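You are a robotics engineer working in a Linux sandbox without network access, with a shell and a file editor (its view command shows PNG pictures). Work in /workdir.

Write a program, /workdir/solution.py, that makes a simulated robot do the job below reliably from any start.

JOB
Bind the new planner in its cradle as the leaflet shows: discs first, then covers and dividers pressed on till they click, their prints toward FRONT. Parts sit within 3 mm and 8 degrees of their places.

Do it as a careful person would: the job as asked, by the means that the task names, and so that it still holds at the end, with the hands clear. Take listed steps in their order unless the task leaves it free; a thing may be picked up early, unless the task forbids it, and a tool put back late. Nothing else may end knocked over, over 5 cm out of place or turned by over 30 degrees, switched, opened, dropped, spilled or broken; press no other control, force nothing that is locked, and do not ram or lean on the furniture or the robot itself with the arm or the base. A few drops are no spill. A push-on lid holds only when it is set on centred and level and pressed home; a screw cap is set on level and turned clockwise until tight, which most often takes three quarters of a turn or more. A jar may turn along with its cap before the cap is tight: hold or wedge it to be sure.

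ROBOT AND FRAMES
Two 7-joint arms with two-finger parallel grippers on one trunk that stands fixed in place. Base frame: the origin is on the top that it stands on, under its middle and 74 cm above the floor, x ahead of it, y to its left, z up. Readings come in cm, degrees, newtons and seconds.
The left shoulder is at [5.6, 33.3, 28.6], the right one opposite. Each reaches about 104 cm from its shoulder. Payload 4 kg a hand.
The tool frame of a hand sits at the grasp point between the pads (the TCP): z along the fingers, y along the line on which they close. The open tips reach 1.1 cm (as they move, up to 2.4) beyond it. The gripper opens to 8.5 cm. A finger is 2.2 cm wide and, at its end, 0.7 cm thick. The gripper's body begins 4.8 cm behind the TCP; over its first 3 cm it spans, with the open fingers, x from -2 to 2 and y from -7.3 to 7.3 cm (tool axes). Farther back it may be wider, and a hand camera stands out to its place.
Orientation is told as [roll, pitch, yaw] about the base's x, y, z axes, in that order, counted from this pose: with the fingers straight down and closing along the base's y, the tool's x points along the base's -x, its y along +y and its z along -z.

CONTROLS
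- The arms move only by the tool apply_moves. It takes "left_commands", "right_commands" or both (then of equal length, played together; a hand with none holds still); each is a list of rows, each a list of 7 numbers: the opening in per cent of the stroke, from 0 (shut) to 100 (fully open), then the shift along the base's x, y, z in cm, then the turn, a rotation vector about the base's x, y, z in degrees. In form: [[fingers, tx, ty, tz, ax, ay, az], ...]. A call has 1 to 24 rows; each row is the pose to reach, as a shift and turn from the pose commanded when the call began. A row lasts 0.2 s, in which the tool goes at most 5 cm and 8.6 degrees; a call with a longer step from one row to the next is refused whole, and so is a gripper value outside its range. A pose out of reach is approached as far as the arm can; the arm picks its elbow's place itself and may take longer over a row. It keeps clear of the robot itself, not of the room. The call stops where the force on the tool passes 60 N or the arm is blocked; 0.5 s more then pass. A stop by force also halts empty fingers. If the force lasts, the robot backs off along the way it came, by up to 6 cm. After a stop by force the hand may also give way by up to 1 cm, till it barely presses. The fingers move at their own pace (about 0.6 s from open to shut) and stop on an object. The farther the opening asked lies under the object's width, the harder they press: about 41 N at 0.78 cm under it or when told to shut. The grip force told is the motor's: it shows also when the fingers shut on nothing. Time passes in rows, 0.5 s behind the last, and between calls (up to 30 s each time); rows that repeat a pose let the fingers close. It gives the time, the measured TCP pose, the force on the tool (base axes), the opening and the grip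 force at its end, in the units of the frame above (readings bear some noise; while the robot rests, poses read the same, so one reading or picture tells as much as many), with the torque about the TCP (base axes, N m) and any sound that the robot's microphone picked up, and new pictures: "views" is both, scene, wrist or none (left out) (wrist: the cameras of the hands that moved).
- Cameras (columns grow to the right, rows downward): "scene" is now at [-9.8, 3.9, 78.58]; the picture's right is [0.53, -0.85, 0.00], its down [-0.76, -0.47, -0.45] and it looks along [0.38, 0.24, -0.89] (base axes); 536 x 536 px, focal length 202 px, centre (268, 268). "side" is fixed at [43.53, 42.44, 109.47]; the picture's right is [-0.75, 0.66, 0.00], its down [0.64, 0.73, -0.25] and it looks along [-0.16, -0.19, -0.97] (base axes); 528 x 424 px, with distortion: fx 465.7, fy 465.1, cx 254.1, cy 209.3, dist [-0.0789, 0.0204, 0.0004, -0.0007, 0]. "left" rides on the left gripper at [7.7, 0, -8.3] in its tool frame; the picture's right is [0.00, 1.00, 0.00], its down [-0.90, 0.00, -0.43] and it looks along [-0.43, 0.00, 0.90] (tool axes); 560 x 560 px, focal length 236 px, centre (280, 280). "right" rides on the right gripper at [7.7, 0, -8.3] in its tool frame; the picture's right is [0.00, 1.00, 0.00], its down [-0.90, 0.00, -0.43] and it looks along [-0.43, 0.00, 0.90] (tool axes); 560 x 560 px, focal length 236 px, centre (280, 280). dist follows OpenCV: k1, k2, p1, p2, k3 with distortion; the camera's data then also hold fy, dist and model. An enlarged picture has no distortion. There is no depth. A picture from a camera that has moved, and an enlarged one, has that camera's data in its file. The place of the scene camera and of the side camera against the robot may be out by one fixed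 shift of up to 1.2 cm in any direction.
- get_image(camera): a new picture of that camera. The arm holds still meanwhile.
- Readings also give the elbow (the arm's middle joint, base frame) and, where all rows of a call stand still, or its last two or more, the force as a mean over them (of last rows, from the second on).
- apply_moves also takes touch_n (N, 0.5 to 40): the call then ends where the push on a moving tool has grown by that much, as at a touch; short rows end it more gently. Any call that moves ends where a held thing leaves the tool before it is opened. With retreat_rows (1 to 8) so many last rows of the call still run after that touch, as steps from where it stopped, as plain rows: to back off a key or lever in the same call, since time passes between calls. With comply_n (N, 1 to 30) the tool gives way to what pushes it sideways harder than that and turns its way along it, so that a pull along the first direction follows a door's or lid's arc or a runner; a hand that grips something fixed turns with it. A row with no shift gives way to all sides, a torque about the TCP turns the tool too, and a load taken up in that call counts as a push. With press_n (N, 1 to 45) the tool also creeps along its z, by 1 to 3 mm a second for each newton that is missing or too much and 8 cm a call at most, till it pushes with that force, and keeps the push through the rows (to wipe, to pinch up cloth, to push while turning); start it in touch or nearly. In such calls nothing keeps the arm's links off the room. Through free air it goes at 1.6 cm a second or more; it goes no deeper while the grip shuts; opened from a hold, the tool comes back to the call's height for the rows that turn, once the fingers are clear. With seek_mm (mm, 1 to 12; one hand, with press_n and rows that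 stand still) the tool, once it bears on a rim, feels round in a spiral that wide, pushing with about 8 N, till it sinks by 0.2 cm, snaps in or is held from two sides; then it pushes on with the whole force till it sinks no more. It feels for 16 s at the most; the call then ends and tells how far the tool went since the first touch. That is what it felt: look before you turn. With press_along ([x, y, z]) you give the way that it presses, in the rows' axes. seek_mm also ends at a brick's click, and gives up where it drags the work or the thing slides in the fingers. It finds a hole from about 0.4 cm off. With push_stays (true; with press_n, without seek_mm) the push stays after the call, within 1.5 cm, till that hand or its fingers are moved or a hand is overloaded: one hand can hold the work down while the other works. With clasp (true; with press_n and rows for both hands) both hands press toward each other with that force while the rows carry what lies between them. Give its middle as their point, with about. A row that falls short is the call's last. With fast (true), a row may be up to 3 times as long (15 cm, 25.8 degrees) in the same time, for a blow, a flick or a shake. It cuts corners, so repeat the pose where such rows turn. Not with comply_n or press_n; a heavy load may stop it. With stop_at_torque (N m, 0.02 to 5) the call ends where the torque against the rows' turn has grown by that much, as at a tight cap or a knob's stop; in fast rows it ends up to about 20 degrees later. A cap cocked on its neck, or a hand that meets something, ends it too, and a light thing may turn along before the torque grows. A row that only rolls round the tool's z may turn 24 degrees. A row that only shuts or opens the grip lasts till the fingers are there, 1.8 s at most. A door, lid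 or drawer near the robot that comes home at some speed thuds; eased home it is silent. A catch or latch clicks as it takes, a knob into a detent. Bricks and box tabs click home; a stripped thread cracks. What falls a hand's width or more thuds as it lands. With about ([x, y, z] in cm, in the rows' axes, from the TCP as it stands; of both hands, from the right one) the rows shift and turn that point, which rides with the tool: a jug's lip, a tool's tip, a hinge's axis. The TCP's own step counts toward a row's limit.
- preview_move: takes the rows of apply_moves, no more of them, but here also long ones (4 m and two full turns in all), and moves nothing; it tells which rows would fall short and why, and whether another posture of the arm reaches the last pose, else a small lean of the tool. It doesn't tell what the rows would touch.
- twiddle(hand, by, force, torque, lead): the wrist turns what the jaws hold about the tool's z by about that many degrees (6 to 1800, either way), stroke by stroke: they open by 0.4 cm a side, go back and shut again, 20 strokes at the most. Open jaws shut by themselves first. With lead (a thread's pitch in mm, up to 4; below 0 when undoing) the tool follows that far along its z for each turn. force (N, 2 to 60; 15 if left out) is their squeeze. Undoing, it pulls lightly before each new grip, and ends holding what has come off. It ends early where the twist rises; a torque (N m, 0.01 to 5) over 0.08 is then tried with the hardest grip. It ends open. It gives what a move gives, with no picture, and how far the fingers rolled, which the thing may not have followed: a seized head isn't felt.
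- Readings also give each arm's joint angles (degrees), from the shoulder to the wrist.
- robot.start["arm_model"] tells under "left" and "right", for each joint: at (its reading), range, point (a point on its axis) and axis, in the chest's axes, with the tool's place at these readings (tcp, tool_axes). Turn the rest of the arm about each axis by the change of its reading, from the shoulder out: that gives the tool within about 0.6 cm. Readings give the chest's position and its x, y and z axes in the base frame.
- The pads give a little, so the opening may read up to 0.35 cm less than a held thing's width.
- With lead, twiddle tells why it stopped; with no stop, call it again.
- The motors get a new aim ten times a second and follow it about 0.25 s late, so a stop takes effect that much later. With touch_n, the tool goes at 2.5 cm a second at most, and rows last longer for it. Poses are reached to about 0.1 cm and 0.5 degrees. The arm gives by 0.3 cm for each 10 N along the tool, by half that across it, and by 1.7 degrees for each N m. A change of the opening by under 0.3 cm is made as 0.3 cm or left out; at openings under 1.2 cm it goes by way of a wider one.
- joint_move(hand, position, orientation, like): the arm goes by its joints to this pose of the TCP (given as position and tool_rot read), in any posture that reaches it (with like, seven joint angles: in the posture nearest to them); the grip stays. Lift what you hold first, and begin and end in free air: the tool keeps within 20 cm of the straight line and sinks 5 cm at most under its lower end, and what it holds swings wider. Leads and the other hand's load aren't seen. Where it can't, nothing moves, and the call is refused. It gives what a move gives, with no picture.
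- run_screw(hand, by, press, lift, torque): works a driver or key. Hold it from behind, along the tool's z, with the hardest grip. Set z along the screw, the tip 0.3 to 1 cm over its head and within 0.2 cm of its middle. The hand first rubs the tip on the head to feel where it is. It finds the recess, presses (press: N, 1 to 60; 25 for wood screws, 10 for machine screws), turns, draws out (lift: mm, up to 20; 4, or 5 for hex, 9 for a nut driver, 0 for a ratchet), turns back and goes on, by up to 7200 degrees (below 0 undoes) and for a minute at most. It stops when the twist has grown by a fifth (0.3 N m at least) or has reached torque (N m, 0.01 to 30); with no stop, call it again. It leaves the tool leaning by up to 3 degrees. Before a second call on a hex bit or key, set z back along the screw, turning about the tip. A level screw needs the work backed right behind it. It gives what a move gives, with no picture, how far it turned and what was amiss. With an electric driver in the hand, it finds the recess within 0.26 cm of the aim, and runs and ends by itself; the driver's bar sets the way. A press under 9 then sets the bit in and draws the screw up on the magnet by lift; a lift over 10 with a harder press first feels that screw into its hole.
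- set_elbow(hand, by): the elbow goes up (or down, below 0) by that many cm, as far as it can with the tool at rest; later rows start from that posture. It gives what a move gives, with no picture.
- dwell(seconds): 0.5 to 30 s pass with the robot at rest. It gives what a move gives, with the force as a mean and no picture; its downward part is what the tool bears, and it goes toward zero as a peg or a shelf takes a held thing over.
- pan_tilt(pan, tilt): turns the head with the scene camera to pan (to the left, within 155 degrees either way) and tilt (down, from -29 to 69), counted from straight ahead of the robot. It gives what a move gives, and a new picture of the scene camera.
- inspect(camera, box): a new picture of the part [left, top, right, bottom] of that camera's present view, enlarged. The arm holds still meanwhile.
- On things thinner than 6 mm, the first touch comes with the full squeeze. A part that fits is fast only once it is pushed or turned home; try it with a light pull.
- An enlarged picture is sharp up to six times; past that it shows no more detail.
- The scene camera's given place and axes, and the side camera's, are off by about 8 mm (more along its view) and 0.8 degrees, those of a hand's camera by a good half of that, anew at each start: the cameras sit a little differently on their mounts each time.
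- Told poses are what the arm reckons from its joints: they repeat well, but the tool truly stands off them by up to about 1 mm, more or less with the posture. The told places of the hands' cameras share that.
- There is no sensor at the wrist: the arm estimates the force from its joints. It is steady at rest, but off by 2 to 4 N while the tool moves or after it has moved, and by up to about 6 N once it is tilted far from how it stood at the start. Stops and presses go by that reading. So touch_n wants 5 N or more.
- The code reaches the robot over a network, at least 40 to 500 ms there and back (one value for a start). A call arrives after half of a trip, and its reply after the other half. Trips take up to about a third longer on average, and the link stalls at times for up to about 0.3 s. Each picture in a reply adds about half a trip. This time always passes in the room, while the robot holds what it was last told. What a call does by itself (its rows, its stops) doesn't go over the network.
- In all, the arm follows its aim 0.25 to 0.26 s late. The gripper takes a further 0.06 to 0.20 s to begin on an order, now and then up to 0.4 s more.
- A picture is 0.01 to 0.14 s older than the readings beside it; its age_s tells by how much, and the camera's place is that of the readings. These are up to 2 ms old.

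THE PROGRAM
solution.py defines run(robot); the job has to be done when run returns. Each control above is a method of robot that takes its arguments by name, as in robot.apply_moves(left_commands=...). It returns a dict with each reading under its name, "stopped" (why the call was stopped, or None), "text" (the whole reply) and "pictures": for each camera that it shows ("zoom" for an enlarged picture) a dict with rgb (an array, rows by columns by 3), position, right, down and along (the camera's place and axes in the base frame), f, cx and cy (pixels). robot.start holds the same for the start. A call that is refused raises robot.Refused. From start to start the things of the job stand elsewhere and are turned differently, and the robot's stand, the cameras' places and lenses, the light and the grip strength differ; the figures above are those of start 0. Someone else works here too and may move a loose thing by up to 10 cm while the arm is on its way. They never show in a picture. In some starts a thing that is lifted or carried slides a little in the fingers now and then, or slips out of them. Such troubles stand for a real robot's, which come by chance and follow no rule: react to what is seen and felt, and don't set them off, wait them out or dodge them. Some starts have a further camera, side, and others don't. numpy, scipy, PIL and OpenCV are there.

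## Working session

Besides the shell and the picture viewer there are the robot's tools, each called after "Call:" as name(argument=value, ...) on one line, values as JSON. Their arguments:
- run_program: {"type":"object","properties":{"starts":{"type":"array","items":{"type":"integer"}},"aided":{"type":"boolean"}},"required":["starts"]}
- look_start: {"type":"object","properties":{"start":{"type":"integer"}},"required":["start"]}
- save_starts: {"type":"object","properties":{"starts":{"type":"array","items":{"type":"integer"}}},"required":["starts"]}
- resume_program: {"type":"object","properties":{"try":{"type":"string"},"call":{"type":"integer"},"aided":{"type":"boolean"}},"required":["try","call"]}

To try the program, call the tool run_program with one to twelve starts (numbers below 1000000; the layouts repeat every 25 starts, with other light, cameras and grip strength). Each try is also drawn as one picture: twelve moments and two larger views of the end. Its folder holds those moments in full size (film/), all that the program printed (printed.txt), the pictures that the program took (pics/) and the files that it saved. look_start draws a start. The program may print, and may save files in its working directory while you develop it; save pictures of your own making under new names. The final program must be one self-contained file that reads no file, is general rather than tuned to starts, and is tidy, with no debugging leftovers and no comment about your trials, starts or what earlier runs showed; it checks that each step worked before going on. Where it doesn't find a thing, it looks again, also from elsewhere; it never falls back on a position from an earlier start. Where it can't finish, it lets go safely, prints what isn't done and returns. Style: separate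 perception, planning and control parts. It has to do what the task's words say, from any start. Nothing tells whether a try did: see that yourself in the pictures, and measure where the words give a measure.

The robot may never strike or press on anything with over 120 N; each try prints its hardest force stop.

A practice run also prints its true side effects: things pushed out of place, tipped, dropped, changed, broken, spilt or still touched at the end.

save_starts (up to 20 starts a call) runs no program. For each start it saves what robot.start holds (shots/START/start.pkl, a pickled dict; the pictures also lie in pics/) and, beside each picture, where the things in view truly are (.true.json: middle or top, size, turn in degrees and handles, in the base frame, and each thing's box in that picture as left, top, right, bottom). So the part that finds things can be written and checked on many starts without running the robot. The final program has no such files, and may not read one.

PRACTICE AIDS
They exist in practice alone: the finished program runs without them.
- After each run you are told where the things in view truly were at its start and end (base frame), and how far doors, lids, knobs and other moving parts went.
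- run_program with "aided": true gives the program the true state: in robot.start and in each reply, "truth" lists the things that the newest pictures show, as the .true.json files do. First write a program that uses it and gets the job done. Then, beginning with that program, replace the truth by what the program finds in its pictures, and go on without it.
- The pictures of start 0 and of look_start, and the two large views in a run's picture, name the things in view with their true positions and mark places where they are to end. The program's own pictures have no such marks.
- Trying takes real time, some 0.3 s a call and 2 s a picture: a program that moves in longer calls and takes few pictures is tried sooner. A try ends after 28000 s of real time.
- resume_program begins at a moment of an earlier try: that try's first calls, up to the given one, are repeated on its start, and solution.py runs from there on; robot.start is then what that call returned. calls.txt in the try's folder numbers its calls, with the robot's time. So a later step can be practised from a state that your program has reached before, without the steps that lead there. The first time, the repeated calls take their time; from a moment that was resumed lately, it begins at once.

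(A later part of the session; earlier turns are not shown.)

View /tmp/m.png

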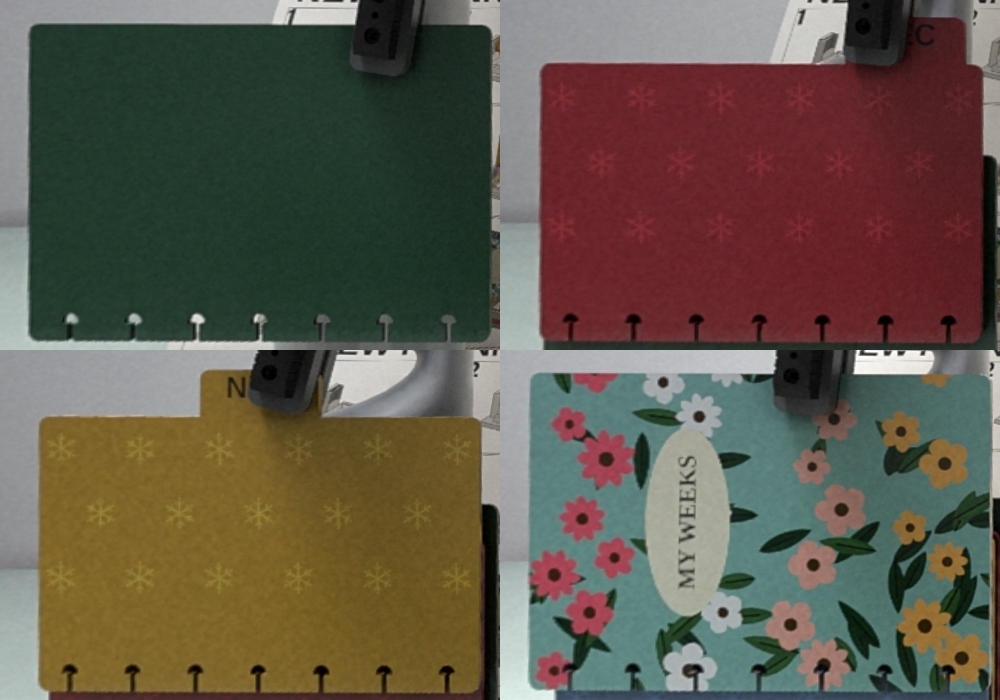

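```bash
cd /workdir && wc -l src/*.py && cat dev/build.sh && cat src/a_head.py src/b_parts.py
```

```text
   81 src/a_head.py
  109 src/b_parts.py
  338 src/c_percep.py
  239 src/d_plan.py
  151 src/e_control.py
  329 src/f_job.py
 1247 total
#!/bin/bash
cd /workdir; if [ "$1" = final ]; then cat src/*.py > solution.py; else cat src/*.py dev/wrap.py $@ > solution.py; fi; python3 -m py_compile solution.py && wc -l solution.py
"""Binds a disc planner in its cradle: seven discs, then two covers and three dividers.

The arm nearest to the cradle does the work. The other hand's camera watches each sheet go in.
Lengths are in cm, angles in degrees. Every fixture and sheet has its own frame: x toward its
front, y along its length, z up from its foot.
"""
from collections import namedtuple
from contextlib import suppress
from itertools import product

import cv2
import numpy as np
from scipy.optimize import least_squares, linear_sum_assignment
from scipy.spatial.transform import Rotation


# ======================================================================================
# Geometry
# ======================================================================================

X, Y, Z = np.eye(3)


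def turn(vector):
    """Rotation matrix of a rotation vector."""
    return Rotation.from_rotvec(np.asarray(vector, float), degrees=True).as_matrix()


def turn_vector(matrix):
    return Rotation.from_matrix(matrix).as_rotvec(degrees=True)


def length(vectors):
    return np.linalg.norm(vectors, axis=-1)


def unit(vectors):
    return vectors / np.maximum(length(vectors), 1e-9)[..., None]


def lattice(*axes):
    """All combinations of the given coordinates, one to a row."""
    return np.array(list(product(*map(np.atleast_1d, axes))), float)


class Pose:
    """A rigid placement: axes R (as columns) at the point p."""

    def __init__(self, p=(0, 0, 0), R=np.eye(3)):
        self.p, self.R = np.array(p, float), np.array(R, float)

    def __call__(self, points):
        return np.asarray(points, float) @ self.R.T + self.p

    def __matmul__(self, other):
        return Pose(self(other.p), self.R @ other.R)

    def __add__(self, shift):
        return Pose(self.p + shift, self.R)

    @property
    def inverse(self):
        return Pose(-self.p @ self.R, self.R.T)

    @property
    def heading(self):
        return np.degrees(np.arctan2(self.R[1, 0], self.R[0, 0]))

    def is_near(self, other, distance, angle):
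        return length(self.p - other.p) < distance and length(turn_vector(self.R @ other.R.T)) < angle


def on_table(x, y, heading):
    return Pose((x, y, 0), turn(heading * Z))


def nudge(six):
    """The pose of a shift and a rotation vector."""
    return Pose(six[:3], turn(six[3:]))


# ======================================================================================
# The parts, and what the leaflet asks
# ======================================================================================

def loop(corners):
    corners = np.array(corners, float)
    return list(zip(corners, np.roll(corners, -1, 0)))


def rectangle(x0, x1, y0, y1, z):
    """A level outline, anticlockwise from above where x0 < x1 and y0 < y1."""
    return loop([(x0, y0, z), (x1, y0, z), (x1, y1, z), (x0, y1, z)])


def cut(edges, size=1.3):
    """Edges as short pieces: an array of pieces by two ends by three coordinates."""
    pieces = []
    for a, b in np.array(edges, float):
        points = np.linspace(a, b, max(1, round(length(b - a) / size)) + 1)
        pieces += zip(points, points[1:])
    return np.array(pieces)


DISC_COLOURS = ("gold", "red", "gold", "red", "gold", "red", "gold")
DISC_RADIUS, DISC_THICKNESS, DISC_FILLET = 2.2, 0.5, 0.15
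DISC_BODY = [(-2.1, 2.1, -1.1, 1.1, -0.25, 0.25), (-1.1, 1.1, -2.1, 2.1, -0.25, 0.25)]

# tint and lightness: as measured by the functions of those names. tab: the y of the tab's middle.
# seat: the height of the punched edge once it is bound.
Sheet = namedtuple("Sheet", "name tint lightness patterned half_length shoulder height tab seat")
SHEETS = (  # from the back groove to the one at FRONT
    Sheet("plain cover", (-0.5, 0.3), 4.1, False, 9.3, 12.8, 12.8, None, 4.33),
    Sheet("December divider", (1.05, -0.1), 4.3, False, 8.9, 11.2, 13.1, 5.75, 4.52),
    Sheet("November divider", (0.2, 1.0), 4.7, False, 8.9, 11.15, 13.05, 0.0, 4.55),
    Sheet("October divider", (-0.35, -0.35), 4.6, False, 8.9, 11.2, 13.1, -5.75, 4.52),
    Sheet("floral cover", (-0.3, 0.1), 4.6, True, 9.3, 12.8, 12.8, None, 4.33),
)
SHEET_THICKNESS, TAB_HALF_LENGTH = 0.2, 2.45

# marks: level outlines by which a fixture is spotted, each with the quality that is stronger inside it.
# edges: those by which it is measured. boxes: the bodies that may hide them.
Fixture = namedtuple("Fixture", "name corners marks edges boxes")

# The cradle: a plate with the FRONT label, two rails with six blocks between them, and a grooved post at each end.
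SLOTS = lattice(0, 2.54 * np.arange(-3, 4), 3.4)
GROOVES = 0.635 * np.arange(-2, 3)
POST_TOP = 7.2
POSTS = [(-1.67, 1.67, -10.1, -8.53, 0, POST_TOP), (-1.67, 1.67, 8.53, 10.1, 0, POST_TOP)]
CRADLE_BODY = POSTS + [(-4.13, 4.13, -10.68, 10.68, 0, 1.13), (-3.2, 3.2, -8.5, 8.5, 0, 2.7)]
LABEL = rectangle(3.29, 4.16, -2.98, 2.98, 1.26)
PLATE = rectangle(-4.13, 4.13, -10.68, 10.68, 1.13)
BLOCK_TOPS = [edge for y in 2.54 * np.arange(-2.5, 3) for edge in rectangle(-2.25, 2.25, y - 0.845, y + 0.845, 2.72)]
CRADLE = Fixture(
    "cradle", lattice((-4.3, 4.3), (-10.8, 10.8), (0, POST_TOP)), [("red", 3 * LABEL), ("light", PLATE[:3])],
    LABEL + PLATE + loop([(3.2, -8.5, 2.7), (3.2, 8.5, 2.7), (3.2, 8.5, 1.2), (3.2, -8.5, 1.2)])
    + [((-3.2, -8.5, 2.7), (-3.2, 8.5, 2.7))]
    + [edge for end in (-1, 1) for edge in rectangle(-1.67, 1.67, end * 8.53, end * 10.1, POST_TOP)[1:]]
    + [((x, y, 1.3), (x, y, POST_TOP)) for x in (-1.67, 1.67) for y in (-10.1, -8.53, 8.53, 10.1)],
    CRADLE_BODY + [(-1.5, 1.5, -9.3, 9.3, 0, 17.5), (-2.2, 2.2, -8, 8, 0, 4.5)])
EMPTY_CRADLE = CRADLE._replace(marks=CRADLE.marks + [("light", BLOCK_TOPS)], edges=CRADLE.edges + BLOCK_TOPS,
                               boxes=CRADLE_BODY)

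# The two wooden stands: a board with a holder for each disc, and a rack with a berth for each sheet.
STAND_FLOOR = 0.8
HOLDERS = np.vstack([lattice(4.05, (6.75, 2.25, -2.25, -6.75), 3.0), lattice(-3.95, (4.5, 0, -4.5), 3.0)])
HOLDER_BOXES = [(x - 1.6, x + 1.6, y - 0.81, y + 0.81, 0, 2.0) for x, y, _ in HOLDERS]
BOARD_RIM = rectangle(-8, 8, -10, 10, STAND_FLOOR)
BOARD = Fixture("disc board", lattice((-8, 8), (-10, 10), (0, 5.2)), [("wooden", BOARD_RIM)],
                BOARD_RIM + rectangle(-8, 8, -10, 10, 0), [(-8, 8, -10, 10, 0, STAND_FLOOR)] + HOLDER_BOXES)
BERTHS = 4.2 * np.arange(-2, 3)
RACK_RIM = rectangle(-10.5, 10.5, -10.5, 10.5, STAND_FLOOR)[:3]
RACK_RAILS = [edge for x in BERTHS for y in (-7, 5.75)
              for edge in rectangle(x + 0.26, min(x + 3.94, 9.9), y, y + 1.25, 3.4)]
RACK = Fixture("cover rack", lattice((-10.5, 10.5), (-10.5, 10.5), (0, 14)), [("wooden", RACK_RIM)],
               RACK_RIM + rectangle(-10.5, 10.5, -10.5, 10.5, 0) + RACK_RAILS,
               [(-10.5, 10.5, -10.5, 10.5, 0, STAND_FLOOR)] + [(x - 0.3, x + 0.2, -9.3, 9.3, 0, 13) for x in BERTHS])

# The hand, in the tool's frame.
CAMERA = Pose((7.68, 0, -8.32), turn(-25.5 * Y) @ turn(90 * Z))
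FINGER_HALF_WIDTH = 1.1
TIP_REACH, WIDE_TIP_REACH = 2.35, 2.1  # with the fingers shut, and a disc's diameter apart
WIDE_PADS = lattice((-1, 0, 1), (-3.5, -2.9, -2.3, 2.3, 2.9, 3.5), (WIDE_TIP_REACH - 0.1, 1, 0, -1.5))
HAND_BODY = np.vstack([lattice((-1.4, 1.4), (-5.5, -3, 3, 5.5), (-2, -3.5)),
                       lattice((-2, 2), np.linspace(-6.6, 6.6, 9), (-5, -7)),
                       lattice((-4, -2, 0, 2, 4), np.linspace(-4.5, 4.5, 7), np.arange(-24, -8, 1.5)),
                       lattice((6, 8, 10), np.linspace(-4.5, 4.5, 7), (-7.3, -9, -11))])
ARM_BASE = [(-6, 6, -6, 6, 0, 40)]


def pad_outlines(half_gap, reach, rounding):
    """The pieces of the open fingers' outlines that their camera sees, in the tool's frame."""
    tip = np.array([FINGER_HALF_WIDTH - rounding, half_gap, reach - rounding])
    edges = [((-FINGER_HALF_WIDTH, half_gap, -2.2), (-FINGER_HALF_WIDTH, half_gap, 0.4)),
             ((-0.6, half_gap, reach), (0.6, half_gap, reach)), (tip + 0.1 * Y, tip + 0.62 * Y)]
    points = np.stack([np.linspace(a, b, 11) for a, b in edges])
    pieces = np.stack([points[:, :-1], points[:, 1:]], 2).reshape(-1, 2, 3)
    return np.vstack([pieces, pieces * (1, -1, 1)])


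def sheet_outline(sheet):
    """The outline of a sheet's printed face."""
    corners = [(-sheet.half_length, sheet.shoulder), (-sheet.half_length, 0),
               (sheet.half_length, 0), (sheet.half_length, sheet.shoulder)]
    if sheet.tab is not None:
        right, left = sheet.tab + TAB_HALF_LENGTH, sheet.tab - TAB_HALF_LENGTH
        corners += [(right, sheet.shoulder), (right, sheet.height), (left, sheet.height), (left, sheet.shoulder)]
    return loop([(SHEET_THICKNESS / 2, y, z) for y, z in corners])
```

```bash
cd /workdir && cat src/c_percep.py
```

```text
# ======================================================================================
# Perception
# ======================================================================================

class View:
    """A hand camera's picture, corrected for how the camera sits on its mount and for its white."""

    def __init__(self, picture, mount=Pose(), white=1.0):
        axes = np.array([picture["right"], picture["down"], picture["along"]], float).T
        self.told = Pose(picture["position"], Rotation.from_matrix(axes).as_matrix())
        self.pose = self.told @ mount
        self.rgb = (picture["rgb"] / white).astype(np.float32)
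        self.size = np.array(self.rgb.shape[1::-1])
        self.f = picture["f"]
        self.centre = np.array([picture["cx"], picture["cy"]]) - 0.5

    def project(self, points, pose=None):
        local = (pose or self.pose).inverse(points)
        return self.centre + self.f * local[..., :2] / np.maximum(local[..., 2:], 0.1)

    def shows(self, points):
        """Whether points lie in the picture, and short of the part that the fingers fill."""
        local, pixels = self.pose.inverse(points), self.project(points)
        inside = np.all((pixels > 3) & (pixels < self.size - 4), -1)
        return inside & (local[..., 2] > 2) & (local[..., 1] < 0.1 * local[..., 2])

    def point_at(self, pixel, height):
        """The point at the given height that a pixel shows."""
        ray = self.pose.R @ np.append(pixel - self.centre, self.f)
        return self.pose.p + ray * (height - self.pose.p[2]) / min(ray[2], -1)

    def colours(self, points):
        return sample(self.rgb, self.project(points))


def sample(image, pixels):
    flat = pixels.reshape(-1, pixels.shape[-2], 2).astype(np.float32)
    values = cv2.remap(image, flat[..., 0], flat[..., 1], cv2.INTER_LINEAR, borderMode=cv2.BORDER_REPLICATE)
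    return values.reshape(pixels.shape[:-1] + image.shape[2:])


def tint(rgb):
    """The logarithms of red over green and of green over blue, which shade hardly changes."""
    return -np.diff(np.log(rgb + 6), axis=-1)


def lightness(rgb):
    return np.log(rgb.mean(-1) + 6)


QUALITIES = {"light": lightness, "red": lambda rgb: tint(rgb)[..., 0],
             "wooden": lambda rgb: np.minimum(tint(rgb).sum(-1), 0.35)}


def hidden(eye, points, boxes):
    """Whether one of the boxes lies between the eye and each point."""
    walls = np.reshape(boxes, (1, -1, 3, 2)) + np.array([0.02, -0.02])
    rays = eye - points + 1e-9
    crossings = (walls - points[:, None, :, None]) / rays[:, None, :, None]
    enter, leave = crossings.min(-1).max(-1), crossings.max(-1).min(-1)
    return ((leave > enter) & (leave > 0) & (enter < 1)).any(1)


def visible(view, fixture, pose):
    """The pieces of a fixture's edges that the view shows, in the fixture's frame."""
    pieces, eye = cut(fixture.edges), pose.inverse(view.pose.p)
    keep = view.shows(pose(pieces)).all(1)
    for share in (0.2, 0.8):
        keep &= ~hidden(eye, share * pieces[:, 0] + (1 - share) * pieces[:, 1], fixture.boxes)
    return pieces[keep]


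def find_edges(image, pieces, reach):
    """For each drawn piece: a point on the clearest edge beside it, the normal, and the contrast."""
    middles, spans = pieces.mean(1), pieces[:, 1] - pieces[:, 0]
    normals = unit(spans) @ [[0, 1], [-1, 0]]
    offsets = np.arange(-reach - 2, reach + 2.1, 0.5)
    along = np.linspace(-0.4, 0.4, 9)[:, None, None] * spans[:, None, None]
    across = offsets[:, None] * normals[:, None, None]
    profiles = np.atleast_3d(sample(image, middles[:, None, None] + along + across).mean(1))
    slopes = length(profiles[:, 4:] + profiles[:, 3:-1] - profiles[:, 1:-3] - profiles[:, :-4]) / 3
    before, here, after, offsets = slopes[:, :-2], slopes[:, 1:-1], slopes[:, 2:], offsets[3:-3]
    peaks = here * ((here > before) & (here >= after))
    best = np.arange(len(pieces)), (np.sqrt(peaks) * np.exp(-(offsets / reach) ** 2)).argmax(1)
    fine = (after - before)[best] / np.maximum((2 * here - before - after)[best], 1e-6)
    return middles + (offsets[best[1]] + np.clip(fine, -1, 1) / 4)[:, None] * normals, normals, peaks[best]


def edge_share(image, pieces):
    """The share of the drawn pieces that lie on an edge of the image."""
    if len(pieces) < 5:
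        return 0.0
    marks, _, contrast = find_edges(image, pieces, 3)
    return np.mean(np.exp(-(length(marks - pieces.mean(1)) / 1.5) ** 2) * (contrast > 1.8))


def fit_edges(images, sketch, spread, reaches, start=None):
    """Finds the unknowns at which a model's edges lie on those of the images.

    sketch(unknowns) draws the model's pieces for each image, and spread tells how far from zero
    each unknown is likely to be. Returns the unknowns and the share of pieces that lie on an edge.
    """
    spread = np.array(spread, float)
    unknowns = np.zeros(len(spread)) if start is None else np.array(start, float)
    if min(map(len, sketch(unknowns))) < 8:
        return unknowns, 0.0

    def misses(values):
        return ((np.concatenate(sketch(values)).mean(1) - marks) * normals).sum(1)

    for reach in reaches:
        found = [find_edges(image, pieces, reach) for image, pieces in zip(images, sketch(unknowns))]
        marks, normals, contrast = map(np.concatenate, zip(*found))
        miss, step = misses(unknowns), np.zeros(len(spread))
        slopes = np.stack([misses(unknowns + d) - miss for d in np.diag(spread / 1000)], 1) * 1000
        for scale in reach / np.array([1, 2, 4, 5, 6]):
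            weights = np.clip((contrast - 1) / 4, 0, 1) / (1 + ((miss + slopes @ step) / scale) ** 2) ** 2
            step = -np.linalg.solve(slopes.T @ (slopes * weights[:, None]) + np.eye(len(spread)),
                                    slopes.T @ (weights * miss) + unknowns / spread)
        unknowns = unknowns + step * spread
    return unknowns, np.mean([edge_share(image, pieces) for image, pieces in zip(images, sketch(unknowns))])


def best_fit(images, sketch, spread, reaches, starts):
    return max((fit_edges(images, sketch, spread, reaches, start) for start in starts), key=lambda fit: fit[1])


def search_table(view, marks, taken):
    """The place on the table that best shows the marks, at least a hand's span from those taken; and its score."""
    cell, half = 0.3, 52
    ground = np.stack(np.meshgrid(np.arange(0, 54, cell), view.pose.p[1] + np.arange(-66, 66, cell), 0,
                                  indexing="ij"), -1)[:, :, 0]
    allowed = view.shows(ground)
    for point in taken:
        allowed &= length(ground - point) > 14
    layers = []
    for quality, outlines in marks:
        pieces = cut(outlines)
        level = ground + pieces[0, 0, 2] * Z
        plan = QUALITIES[quality](cv2.GaussianBlur(view.colours(level), (0, 0), 0.5))
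        rise = np.stack(np.gradient(plan), -1) * view.shows(level)[..., None]
        layers.append((cv2.GaussianBlur(rise / (length(rise)[..., None] + 0.04), (0, 0), 0.6), pieces))
    best = (None, -1.0)
    for heading in range(-44, 46, 2):
        score = 0
        for rise, pieces in layers:
            turned = on_table(0, 0, heading)(pieces)[..., :2]
            kernel = np.zeros((2 * half + 1, 2 * half + 1, 2), np.float32)
            inward = unit(turned[:, 1] - turned[:, 0]) @ [[0, 1], [-1, 0]]
            np.add.at(kernel, tuple(np.round(turned.mean(1) / cell + half).astype(int).T), inward)
            score += sum(cv2.filter2D(rise[..., k], -1, kernel[..., k], borderType=cv2.BORDER_CONSTANT)
                         for k in (0, 1))
        score = score * allowed / sum(len(pieces) for _, pieces in layers)
        if score.max() > best[1]:
            best = on_table(*ground.reshape(-1, 3)[score.argmax(), :2], heading), score.max()
    return best


def spot(views, fixture, taken=()):
    """A fixture's rough pose by the view that shows it best, or None."""
    pose, score = max((search_table(view, fixture.marks, taken) for view in views), key=lambda found: found[1])
    return pose if score > 0.3 else None


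def fit_fixture(view, fixture, pose):
    """A fixture's exact pose, or None if it isn't near the given one."""
    pieces = visible(view, fixture, pose)
    shifts = np.linspace(-1.6, 1.6, 5)
    shift, _ = best_fit([view.rgb], lambda six: [view.project((pose @ nudge(six))(pieces))],
                        (2, 2, 0.1, 0.1, 0.1, 4), (8, 8, 5, 3, 3), lattice(shifts, shifts, 0, 0, 0, 0))
    lengthwise = abs(pieces[:, 1, 1] - pieces[:, 0, 1]) > 0.01
    shares = [edge_share(view.rgb, view.project((pose @ nudge(shift))(pieces[way])))
              for way in (lengthwise, ~lengthwise)]
    return pose @ on_table(*shift[[0, 1, 5]]) if min(shares) > 0.45 else None


def refit(view, fixture, pose):
    """A fixture's pose as the arm reckons it in its present posture, or None if it has been moved."""
    pieces = visible(view, fixture, pose)
    shift, share = fit_edges([view.rgb], lambda six: [view.project((pose @ nudge(six))(pieces))],
                             (0.3, 0.3, 0.1, 0.1, 0.1, 0.6), (8, 6, 4, 3, 3))
    return pose @ on_table(*shift[[0, 1, 5]]) if share > 0.6 and nudge(shift).is_near(Pose(), 0.6, 1) else None


def measure_white(view, cradle):
    """The colour that the camera gives to the white cradle."""
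    points = np.vstack([lattice(2.85, np.linspace(-8, 8, 30), 2.7), lattice(1.67, (-9, 9), np.linspace(4, 7, 8))])
    colours = view.colours(cradle(points))
    colours = colours[colours.max(1) <= max(245, np.percentile(colours.max(1), 30))] + 1
    return np.median(colours / colours.mean(1, keepdims=True), 0)


def register(view, fixture, pose):
    """Corrects the view's camera pose by a fixture that it shows. Returns whether that worked."""
    pieces = pose(visible(view, fixture, pose))
    shifts = np.linspace(-1.2, 1.2, 5)
    shift, share = best_fit([view.rgb], lambda six: [view.project(pieces, view.pose @ nudge(six))],
                            (0.7, 0.7, 0.7, 0.6, 0.6, 0.6), (10, 8, 5, 4, 3, 3), lattice(shifts, shifts, 0, 0, 0, 0))
    view.pose = view.pose @ nudge(shift)
    return share > 0.6


def calibrate(views, cradle, finger_view):
    """The cradle's exact pose and the camera's mount, or None.

    The views, registered to the cradle, differ by a roll of the hand and so tell the tool's axis.
    The view of the open fingers tells the rest.
    """
    seen = [visible(view, EMPTY_CRADLE, cradle) for view in views]

    def sketch(unknowns):
        pose, mount = cradle @ nudge(unknowns[:6]), nudge(unknowns[6:12])
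        return ([view.project(pose(pieces), view.told @ mount) for view, pieces in zip(views, seen)]
                + [finger_view.project(pad_outlines(*unknowns[12:] + (4.27, 1.05, 0.15)), CAMERA @ mount)])

    spread = np.array([2, 2, 0.1, 0.2, 0.2, 4, 0.5, 0.5, 0.8, 0.6, 0.6, 0.6, 0.05, 0.05, 0.05])
    registered = np.concatenate([view.project(cradle(pieces)) for view, pieces in zip(views, seen)])
    start = least_squares(lambda unknowns: np.append(0.1 * (np.concatenate(sketch(unknowns)[:-1]) - registered),
                                                     unknowns / spread), 0 * spread).x
    unknowns, share = fit_edges([view.rgb for view in views + [finger_view]], sketch, spread, (10, 8, 5, 3, 3), start)
    return (cradle @ on_table(*unknowns[[0, 1, 5]]), nudge(unknowns[6:12])) if share > 0.6 else None


def disc_masks(rgb):
    """Which of the colours are those of a gold disc, and which those of a red one."""
    redness, yellowness = np.moveaxis(tint(rgb), -1, 0)
    return {"gold": (yellowness > 0.48) & (redness < 0.4) & (redness > 0), "red": redness > 0.6}


def read_disc(view, place):
    """The colour of the disc that stands at a place, or None. One that lies there shows its colour beside it too."""
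    top = np.array([turn(angle * Y) @ Z for angle in range(-30, 71, 5)]) * (DISC_RADIUS - 0.2)
    masks = disc_masks(view.colours(place(top + lattice(0, (-0.2, 0, 0.2), 0)[:, None])))
    share, colour = max((mask.mean(1).max(), colour) for colour, mask in masks.items())
    drum = [turn(angle * Y) @ (0, y, DISC_RADIUS) for angle in range(0, 360, 10) for y in (-0.8, 0.8)]
    beside = cv2.convexHull(view.project(place(drum)).astype(np.float32))[:, 0]
    return colour if share > 0.55 and disc_masks(sample(view.rgb, beside))[colour].mean() < 0.18 else None


def read_discs(view, pose, centres):
    return [read_disc(view, pose @ Pose(centre)) for centre in centres]


def disc_contour(view, pose):
    """The pieces of a disc's contour in the view. The pose's z is the disc's axis."""
    angles = np.linspace(0, 2 * np.pi, 37)
    radial = np.stack([np.cos(angles), np.sin(angles), 0 * angles], 1)
    rim = (DISC_RADIUS - DISC_FILLET) * radial
    outward = unit(np.cross(np.cross(Z, radial), pose.inverse(view.pose.p) - rim))
    outward *= np.sign(pose.inverse(view.pose.p)[2])
    points = rim + (DISC_THICKNESS / 2 - DISC_FILLET) * np.tanh(8 * outward) * Z + DISC_FILLET * outward
    pixels = view.project(pose(points))
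    return np.stack([pixels[:-1], pixels[1:]], 1)


def spot_strays(view, known):
    """The colour and pixel of each patch that may be a disc, largest first. known: the corners of other things."""
    free = np.ones(view.rgb.shape[:2], np.uint8)
    for corners in known:
        cv2.fillConvexPoly(free, cv2.convexHull(view.project(corners).astype(np.int32)), 0)
    patches = []
    for colour, mask in disc_masks(cv2.GaussianBlur(view.rgb, (0, 0), 1)).items():
        _, _, stats, pixels = cv2.connectedComponentsWithStats(mask * free)
        for area, pixel in zip(stats[1:, cv2.CC_STAT_AREA], pixels[1:]):
            point = view.point_at(pixel, 0)
            area = area * (view.pose.inverse(point)[2] / view.f) ** 2
            if 1.5 < area < 45 and 3 < point[0] < 45 and view.shows(point):
                patches.append((area, colour, pixel))
    return [patch[1:] for patch in sorted(patches, key=lambda patch: -patch[0])]


def fit_stray(views, colour, points):
    """The pose of a disc that lies or leans anyhow near one of the points, with z along its axis; or None."""
    masks = [cv2.GaussianBlur(100 * disc_masks(view.rgb)[colour].astype(np.float32), (0, 0), 3) for view in views]
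    face = np.array([turn(angle * Z) @ X * radius for angle in range(0, 360, 15) for radius in (1.2, 2.0)])
    tilts = [np.eye(3)] + [turn(angle * Z) @ turn(tilt * Y) for angle in range(0, 360, 90) for tilt in (35, 75)]
    spread, fits = (1, 1, 1, 25, 25), []
    for guess in (Pose(point, axes) for point in points for axes in tilts):
        def sketch(five):
            return [disc_contour(view, guess @ nudge([*five, 0])) for view in views]

        rough, _ = fit_edges(masks, sketch, spread, (40, 30, 20, 12, 8))
        exact, share = fit_edges([view.rgb for view in views], sketch, spread, (6, 4, 3), rough)
        pose = guess @ nudge([*exact, 0])
        fits.append((pose, share * np.mean([disc_masks(view.colours(pose(face)))[colour] for view in views])))
    pose, score = max(fits, key=lambda fit: fit[1])
    return pose if score > 0.25 else None


def fit_held_disc(view, expected):
    """The pose of a disc that is held across its diameter, on which it may have tipped."""
    shift, share = best_fit([view.rgb], lambda five: [disc_contour(view, expected @ nudge([*five, 0]))],
                            (0.3, 0.05, 0.3, 2, 12), (12, 8, 5, 3, 3), lattice(0, 0, (-0.3, 0, 0.3), 0, (-12, 0, 12)))
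    return expected @ nudge([*shift, 0]) if share > 0.6 else expected


def read_berths(view, rack):
    """The x of each sheet's berth in the full rack, by the strips of their faces that show."""
    looks = []
    for x in BERTHS:
        colours = view.colours(rack(lattice(x + np.linspace(0.5, 1.1, 4), np.linspace(-7, 7, 40), 11.5)))
        looks.append([*np.median(tint(colours), 0), np.median(lightness(colours)), 5 * tint(colours)[:, 0].std()])
    expected = np.array([[*sheet.tint, sheet.lightness, sheet.patterned] for sheet in SHEETS])
    _, order = linear_sum_assignment(expected @ np.transpose(looks), maximize=True)
    return dict(zip(SHEETS, BERTHS[order]))


def face_look(view, pose):
    """The prevailing tint on the face of a sheet at about this pose, and how much it varies."""
    tints = tint(view.colours(pose(lattice(0, np.linspace(-7, 7, 30), np.linspace(3, 9, 15)))))
    return np.median(tints, 0), tints[:, 0].std()


def name_sheet(view, pose):
    """The sheet whose print the view shows at about this pose."""
    face_tint, variation = face_look(view, pose)
    return min(SHEETS, key=lambda sheet: length(face_tint - sheet.tint) + 0.4 * (sheet.patterned != (variation > 0.18)))


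def fit_sheet(view, sheet, pose, cradle):
    """The pose of a sheet that has shifted and turned in its own plane from the given one, or None."""
    pieces = cut(sheet_outline(sheet))
    obstacles = POSTS + [(-DISC_RADIUS, DISC_RADIUS, -8, 8, 0, 5.6)]
    pieces = pieces[view.shows(pose(pieces)).all(1)
                    & ~hidden(cradle.inverse(view.pose.p), (cradle.inverse @ pose)(pieces.mean(1)), obstacles)]
    # At the end nearest to the camera, the edges of the sheets behind crowd that of this one.
    plain = pieces[pieces[..., 1].mean(1) * np.sign(pose.inverse(view.pose.p)[1]) < sheet.half_length - 0.01]

    def moved(unknowns):
        return pose @ Pose((0, unknowns[0], unknowns[1] + 6), turn(unknowns[2] * X)) @ Pose(-6 * Z)

    likeness = 100 * np.exp(-(length(tint(view.rgb) - face_look(view, pose)[0]) / 0.25) ** 2)
    rough, _ = best_fit([cv2.GaussianBlur(likeness, (0, 0), 1.5)], lambda three: [view.project(moved(three)(pieces))],
                        (1, 1, 6), (14, 10, 6, 4), lattice((-0.8, 0, 0.8), (-1.2, -0.4, 0.4), (-7, 0, 7)))
    exact, share = fit_edges([view.rgb], lambda three: [view.project(moved(three)(plain))], (1, 1, 6), (4, 3, 3), rough)
    return moved(exact) if share > 0.5 else None
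```

```bash
cd /workdir && cat src/d_plan.py src/e_control.py
```

```text
# ======================================================================================
# Planning
# ======================================================================================

DOWN = np.diag([1.0, -1.0, -1.0])  # fingers down, closing along y, with the camera in front
UPPER_ARM, FOREARM, WRIST_SETBACK, WRIST_FLEX = 42.1, 31.4, 31.0, 112
ROLLS, PRESS_LEAN = range(-24, 25, 3), 9
DISC_LIFT, SHEET_LIFT, STRAY_APPROACH = 5.3, 19.0, 3.0
STRAY_HOLDERS = (3, 2, 1, 0, 6, 5, 4)  # those that are easiest to come to first
CLEAR_HEIGHT = 26.0  # of the empty hand, over all that stands on the table
HOVER_HEIGHT = POST_TOP + 2.5  # of a sheet's lower edge, while it is measured
RELEASE_HEIGHT = POST_TOP - 1.0  # of a sheet's lower edge, when both its corners are in their grooves


def leaning(angle):
    """The hand leant to the front, with the fingers pointing down and back."""
    return turn(angle * Y) @ DOWN


def fingertips_at(point, axes):
    return Pose(point - TIP_REACH * axes[:, 2], axes)


def interpolate(start, goals, step):
    """The poses, a row apart, from the start through the goals.

    The last row is short, since the arm lands exactly only after a short one.
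    """
    for goal in goals:
        shift, spin = goal.p - start.p, turn_vector(goal.R @ start.R.T)
        count = int(max(length(shift) / step, length(spin) / 8)) + 1
        shares = list(np.arange(1, count + 1) / count)
        if goal is goals[-1] and length(shift) / count > 0.8:
            shares.insert(-1, 1 - 0.4 / length(shift))
        yield from (Pose(start.p + shift * share, turn(spin * share) @ start.R) for share in shares)
        start = goal


def survey_poses(shoulder):
    """Places from which a hand overlooks its side of the table."""
    return [Pose((shoulder[0] + x, shoulder[1] * spread, z), DOWN)
            for x, spread, z in ((24, 1, 40), (26, 0.7, 32), (26, 1.5, 42))]


def parking_pose(shoulder):
    return Pose((shoulder[0] + 39, shoulder[1] * 1.35, 38), DOWN)


# Places to look from, each in the frame of what is looked at.
CALIBRATION_POSES = [Pose((4, 0, 21), turn(angle * Z) @ DOWN) for angle in (90, -90, 0)]
LOOKOUTS = {CRADLE.name: Pose((6, 0, 13), leaning(30)), BOARD.name: Pose((5, 8, 22), leaning(15)),
            RACK.name: Pose((8, 0, 36), leaning(10))}


def stray_lookouts(cradle, shoulder):
    return [cradle @ Pose((10, y, 26), leaning(10)) for y in (-15, 0, -30)] + survey_poses(shoulder)


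def watching_pose(cradle, shoulder):
    """Where the free hand watches the sheets from: in front of the cradle, toward its own side."""
    side = np.sign(cradle.inverse(shoulder)[1])
    return cradle @ on_table(0, 0, 35 * side) @ Pose((25, 0, 23.5), leaning(55))


def waiting_pose(cradle, shoulder):
    """Where the free hand waits, clear of the working arm."""
    return watching_pose(cradle, shoulder) + (4, 30 * np.sign(shoulder[1]), 3)


def posture_for(pose, shoulder):
    """The joint angles for a pose with the elbow straight over the line from shoulder to wrist."""
    wrist = pose(-WRIST_SETBACK * Z) - shoulder
    bend = np.arccos(np.clip((wrist @ wrist - UPPER_ARM ** 2 - FOREARM ** 2) / (2 * UPPER_ARM * FOREARM), -1, 1))
    lift = (np.arctan2(length(wrist[:2]), wrist[2])
            - np.arctan2(FOREARM * np.sin(bend), UPPER_ARM + FOREARM * np.cos(bend)))
    bearing, lift, bend = np.degrees([np.arctan2(wrist[1], wrist[0]), lift, bend])
    forearm = turn(bearing * Z) @ turn((lift + bend) * Y)
    twist, flex, roll = Rotation.from_matrix(forearm.T @ pose.R @ turn(180 * Z)).as_euler("ZYZ", degrees=True)
    mirror = -np.sign(shoulder[1])
    return np.array([mirror * bearing, lift, 0, bend, -mirror * twist, flex, -mirror * roll])


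def elbow_room(pose, shoulder):
    """How far a pose is from folding the arm against itself."""
    local = pose.inverse(shoulder)
    return min(length(local + WRIST_SETBACK * Z) - 24.5, 2 * (length(local[:2]) - 11.2))


def in_reach(pose, shoulder):
    _, _, _, bend, _, flex, _ = posture_for(pose, shoulder)
    return elbow_room(pose, shoulder) > 0.5 and bend > 15 and flex < WRIST_FLEX


def raised(pose, height, shoulder):
    """The pose at this height, with the hand leaning no more than the wrist allows there."""
    along = pose.R[:, 2]
    upright = unit(np.cross(Z, along)) * np.degrees(np.arctan2(length(along[:2]), -along[2]))
    poses = [Pose((*pose.p[:2], height), turn(share * upright) @ pose.R) for share in (0, 0.5, 1)]
    return next((high for high in poses if posture_for(high, shoulder)[5] < WRIST_FLEX), poses[-1])


def clearance(points, obstacles):
    """How far the points keep from the table and the obstacles, which are pairs of a pose and its boxes."""
    gaps = [points[:, 2].min()]
    for pose, boxes in obstacles:
        walls, local = np.reshape(boxes, (-1, 3, 2)), pose.inverse(points)[:, None]
        gaps.append(np.maximum(walls[..., 0] - local, local - walls[..., 1]).max(-1).min(initial=np.inf))
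    return min(gaps)


def disc_box(centre):
    return tuple(np.ravel([(value - half, value + half) for value, half in zip(centre, (2.3, 0.5, 2.3))]))


def next_disc(in_slots, on_board, cradle, board, blocked):
    """The holder to take from and the slot to fill, or None if the board has no disc that is wanted."""
    for holder in np.argsort(length(board(HOLDERS) - cradle(30 * X))):
        for slot in (0, 6, 1, 5, 2, 4, 3):
            if in_slots[slot] is None and on_board[holder] == DISC_COLOURS[slot] and (holder, slot) not in blocked:
                return holder, slot
    return None


def disc_plan(slot):
    """The grasp in the disc's frame, and where the disc is let go in the cradle's.

    Beside a post there is no room for a finger: such a disc is held by its front and let roll in.
    """
    axes = leaning(30)
    if slot in (0, len(SLOTS) - 1):
        return fingertips_at(0.8 * X + FINGER_HALF_WIDTH * axes[:, 0], axes), Pose(SLOTS[slot] + (1.0, 0, 1.1))
    return fingertips_at(-0.5 * axes[:, 2], axes), Pose(SLOTS[slot] + (-0.1, 0, 0.15))


def disc_route(disc, cradle, slot):
    """A disc's way from where it stands to the front of its slot, round the posts."""
    height = HOLDERS[0, 2] + DISC_LIFT
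    return [disc + DISC_LIFT * Z, cradle @ Pose((7.5, np.clip(cradle.inverse(disc.p)[1], -15, 15), height)),
            cradle @ Pose((7.5, SLOTS[slot, 1], height))]


def in_holder(board, holder):
    """The pose of a disc in a holder, with its z pointing along its axis away from the cradle and its x up."""
    return board @ Pose(HOLDERS[holder], np.transpose([Z, -X, -Y]))


def hand_room(pose, approach, obstacles, shoulder):
    """How much room the widely opened hand has as it comes this far to the pose; below zero if too little."""
    start = pose @ Pose(-approach * Z)
    pads = clearance(np.vstack([pose(WIDE_PADS), start(WIDE_PADS)]), obstacles)
    if pads < -0.05 or not all(in_reach(stop, shoulder) for stop in (pose, start + 6 * Z)):
        return -1
    body = clearance(np.vstack([pose(HAND_BODY), start(HAND_BODY)]), obstacles)
    return min(body, 2) + 4 * min(pads, 0.3) if body > 0.2 else -1


def stray_plan(disc, holders, board, obstacles, shoulder):
    """How to grip a stray disc across its diameter so that it can be stood in one of the holders, or None.

    Returns the disc's pose, turned about its axis as in the holder, the tool's pose in that frame, and the holder.
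    """
    plans = []
    for lean, depth in product((30, 45, 60, 75, 90), (0, 0.35, 0.8)):
        axes = leaning(lean)
        grasp = Pose(-axes @ (FINGER_HALF_WIDTH - 0.3 - depth, 0, WIDE_TIP_REACH - 0.12 - depth), axes)
        usable = [holder for holder in holders
                  if hand_room(in_holder(board, holder) @ grasp, 0, obstacles, shoulder) > 1]
        for holder, flip, angle in product(usable[:1], (0, 180), range(0, 360, 10)):
            pose = disc @ Pose(R=turn(flip * X) @ turn(angle * Z))
            pick = pose @ grasp
            room = hand_room(pick, STRAY_APPROACH, obstacles, shoulder)
            if room >= 0 and abs(posture_for(pick, shoulder)[6]) < 135:
                plans.append((room + depth - 0.3 * pick.R[0, 2], pose, grasp, holder))
    return max(plans, key=lambda plan: plan[0])[1:] if plans else None


def stray_route(pick, goal, obstacles):
    """The tool's lowest clear way with a stray disc: up, across with the camera to the front, and round to the goal."""
    for lift in range(2, 20):
        up = pick + lift * Z
        route = [up, Pose((*goal.p[:2], max(up.p[2], goal.p[2])), leaning(30)), goal]
        way = interpolate(up, route[1:], 1.0)
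        if all(clearance(pose(np.vstack([WIDE_PADS, HAND_BODY])), obstacles) > 1 for pose in way):
            break
    return route


def groove_pose(cradle, sheet, height):
    return cradle @ Pose((GROOVES[SHEETS.index(sheet)], 0, height))


def sheet_route(berth, cradle):
    """A sheet's way from where it stands, round those that are bound, to the front of the cradle."""
    x, y, _ = cradle.inverse(berth.p)
    height = STAND_FLOOR + SHEET_LIFT
    return [berth + SHEET_LIFT * Z, cradle @ Pose((max(x, 4), 0.85 * y, height)), cradle @ Pose((5.5, 0, height))]


def over_sheet(y, z, roll):
    """A tool pose in a sheet's frame, rolled in its plane, with the lower corner of the fingertips at z."""
    drop = FINGER_HALF_WIDTH * abs(np.sin(np.radians(roll)))
    return fingertips_at((0, y, z + drop), turn(roll * X) @ turn(90 * Z) @ DOWN)


def roomiest(poses, places, shoulder):
    """Of tool poses in a sheet's frame, the most central and upright that leaves the arm room at its places."""
    def merit(pose):
        room = min(elbow_room(place @ pose, shoulder) for place in places)
        return min(room, 2.0) - 0.06 * abs(pose(TIP_REACH * Z)[1]) - 1.2 * abs(pose.R[1, 2])
    return max(poses, key=merit)


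def sheet_grasp(sheet, places, shoulder):
    spots = np.arange(-5, 6) if sheet.tab is None else sheet.tab + np.array([-1, 0, 1])
    return roomiest([over_sheet(y, sheet.height - grip_depth(sheet), roll) for y, roll in product(spots, ROLLS)],
                    places, shoulder)


def sheet_press(sheet, y, seat, shoulder):
    """The tool pose, leant a little to the front, that puts a corner of the shut fingertips on a sheet's top."""
    lean = Pose(sheet.height * Z, turn(PRESS_LEAN * Y)) @ Pose(-sheet.height * Z)
    poses = [lean @ over_sheet(y + FINGER_HALF_WIDTH * np.sign(roll), sheet.height, roll) for roll in ROLLS if roll]
    return seat @ roomiest(poses, [seat + -1.5 * Z], shoulder)


def press_spots(sheet):
    """Where to press a sheet: as near its middle as the top can be reached, then to either side."""
    if sheet.tab:
        inner = np.sign(sheet.tab) * (abs(sheet.tab) - TAB_HALF_LENGTH + 0.8)
        return [inner] * 5
    return [0, 0, 3.5, -1, 0] if sheet.tab is None else [0, 0, 1.2, -1.2, 0]


def grip_depth(sheet):
    """The deepest grip at which the fingers stay over the sheets that are already bound."""
    cover_top = SHEETS[0].seat + SHEETS[0].height
    return 2.0 if sheet is SHEETS[0] else RELEASE_HEIGHT + sheet.height - cover_top - 0.3


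# ======================================================================================
# Control
# ======================================================================================

ZERO_AXES = np.diag([-1.0, 1.0, -1.0])  # the tool's axes at a roll, pitch and yaw of zero
ROWS_IN_A_CALL, FULL_GAP = 24, 8.5


class Trouble(Exception):
    """The job can't go on."""


class Mishap(Exception):
    """A step has gone wrong and may be tried again."""


class Blocked(Mishap):
    """Something is in the way, so that the same step would fail again."""


class Link:
    """The calls to the robot, with its newest readings and the sounds that it has heard."""

    def __init__(self, robot):
        self.robot, self.readings, self.sounds = robot, dict(robot.start), []

    def call(self, control, **arguments):
        reply = getattr(self.robot, control)(**arguments)
        self.readings.update(reply)
        if reply.get("heard"):
            self.sounds.append(str(reply["heard"]))
        return reply

    def heard_click(self):
        return any("snap" in sound or "click" in sound for sound in self.sounds)


class Arm:
    """One arm with its gripper and camera."""

    def __init__(self, link, side):
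        self.link, self.side = link, side
        chest = Pose(link.readings["chest position"], np.transpose(link.readings["chest axes"]))
        joints = chest(link.readings["arm_model"][side]["point"])
        self.shoulder = np.array([*joints[0, :2], joints[1, 2]])
        self.opening = 100
        self.mount, self.white = Pose(), 1.0
        self.seen_at, self.offsets = None, []
        self.frame = self.look()

    @property
    def reading(self):
        angles = self.link.readings[self.side + "_tool_rot"]
        return Pose(self.link.readings[self.side + "_position"],
                    Rotation.from_euler("xyz", angles, degrees=True).as_matrix() @ ZERO_AXES)

    @property
    def pose(self):
        """The tool's pose: by its camera's place, or after a move by its reading, which is offset from that."""
        offset = nudge(np.median(self.offsets, 0))
        return self.seen_at or Pose(self.reading.p + offset.p, offset.R @ self.reading.R)

    @property
    def gap(self):
        return self.link.readings[self.side + "_finger_gap"]

    @property
    def holds(self):
        return self.opening == 0 and self.gap > 0.1

    def look(self, points=None):
        """A new view, enlarged to the points if some are given."""
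        if points is None:
            picture = self.link.call("get_image", camera=self.side)["pictures"][self.side]
        else:
            pixels = self.frame.project(points, self.pose @ CAMERA @ self.mount)
            side = int(min(np.ptp(pixels, axis=0).max() + 24, *self.frame.size))
            corner = np.clip((pixels.min(0) + pixels.max(0) - side) / 2, 0, self.frame.size - side).astype(int)
            box = np.append(corner, corner + side).tolist()
            picture = self.link.call("inspect", camera=self.side, box=box)["pictures"]["zoom"]
        view = View(picture, self.mount, self.white)
        tool = self.seen_at = view.told @ CAMERA.inverse
        self.offsets.append([*(tool.p - self.reading.p), *turn_vector(tool.R @ self.reading.R.T)])
        return view

    def drive(self, control, **arguments):
        """Calls a control that moves the arm. Returns why it was stopped, or None."""
        self.seen_at = None
        stopped = self.link.call(control, **arguments)["stopped"]
        if stopped and "left the tool" in stopped:
            raise Mishap("it slipped out of the fingers")
        return stopped

    def move(self, *goals, opening=None, step=4.5, touch=None):
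        """Goes straight through the goals. With touch (N) it may end early; returns whether it did."""
        self.opening = self.opening if opening is None else opening
        options = {"touch_n": touch} if touch else {}
        way = [self.pose, *interpolate(self.pose, goals, step)]
        for first in range(0, len(way) - 1, ROWS_IN_A_CALL):
            start, *poses = way[first:first + ROWS_IN_A_CALL + 1]
            rows = [[self.opening, *(pose.p - start.p).tolist(), *turn_vector(pose.R @ start.R.T).tolist()]
                    for pose in poses]
            stopped = self.drive("apply_moves", **{self.side + "_commands": rows}, **options)
            if stopped and touch:
                return True
            if stopped or not self.pose.is_near(poses[-1], 2.5, 15):
                raise Trouble(f"the {self.side} arm fell short ({stopped or 'out of reach'})")
        return False

    def swing(self, goal):
        """Goes through free air by the joints, into a good posture."""
        angles = Rotation.from_matrix(goal.R @ ZERO_AXES).as_euler("xyz", degrees=True)
        try:
            self.drive("joint_move", hand=self.side, position=goal.p.tolist(), orientation=angles.tolist(),
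                       like=posture_for(goal, self.shoulder).tolist())
        except self.link.robot.Refused:
            pass
        if not self.pose.is_near(goal, 1, 3):
            self.move(goal)

    def go(self, goal):
        """Goes up, across and down to the goal; across by the joints, and high, where that takes a large turn."""
        straight = self.pose.is_near(goal, np.inf, 60)
        self.rise(goal.p[2] if straight else max(goal.p[2], CLEAR_HEIGHT))
        over = raised(goal, self.pose.p[2], self.shoulder)
        (self.move if straight else self.swing)(over)
        if not over.is_near(goal, 0.5, 1):
            self.move(goal)

    def rise(self, height):
        """Goes up to at least this height."""
        if height > self.pose.p[2] + 0.5:
            self.move(raised(self.pose, height, self.shoulder))

    def park(self):
        self.rise(CLEAR_HEIGHT)
        self.swing(parking_pose(self.shoulder))

    def fingers(self, opening):
        self.opening = opening
        self.drive("apply_moves", **{self.side + "_commands": [[opening, 0, 0, 0, 0, 0, 0]] * 2})

    def release(self):
        """Opens the fingers a little wider than they are."""
        self.fingers(min(100, round(100 * (self.gap + 1.2) / FULL_GAP)))

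    def check_hold(self, thickness, failure=Mishap):
        if not max(thickness / 2, thickness - 0.5) < self.gap < thickness + 0.3:
            raise failure("the fingers don't hold it")
```

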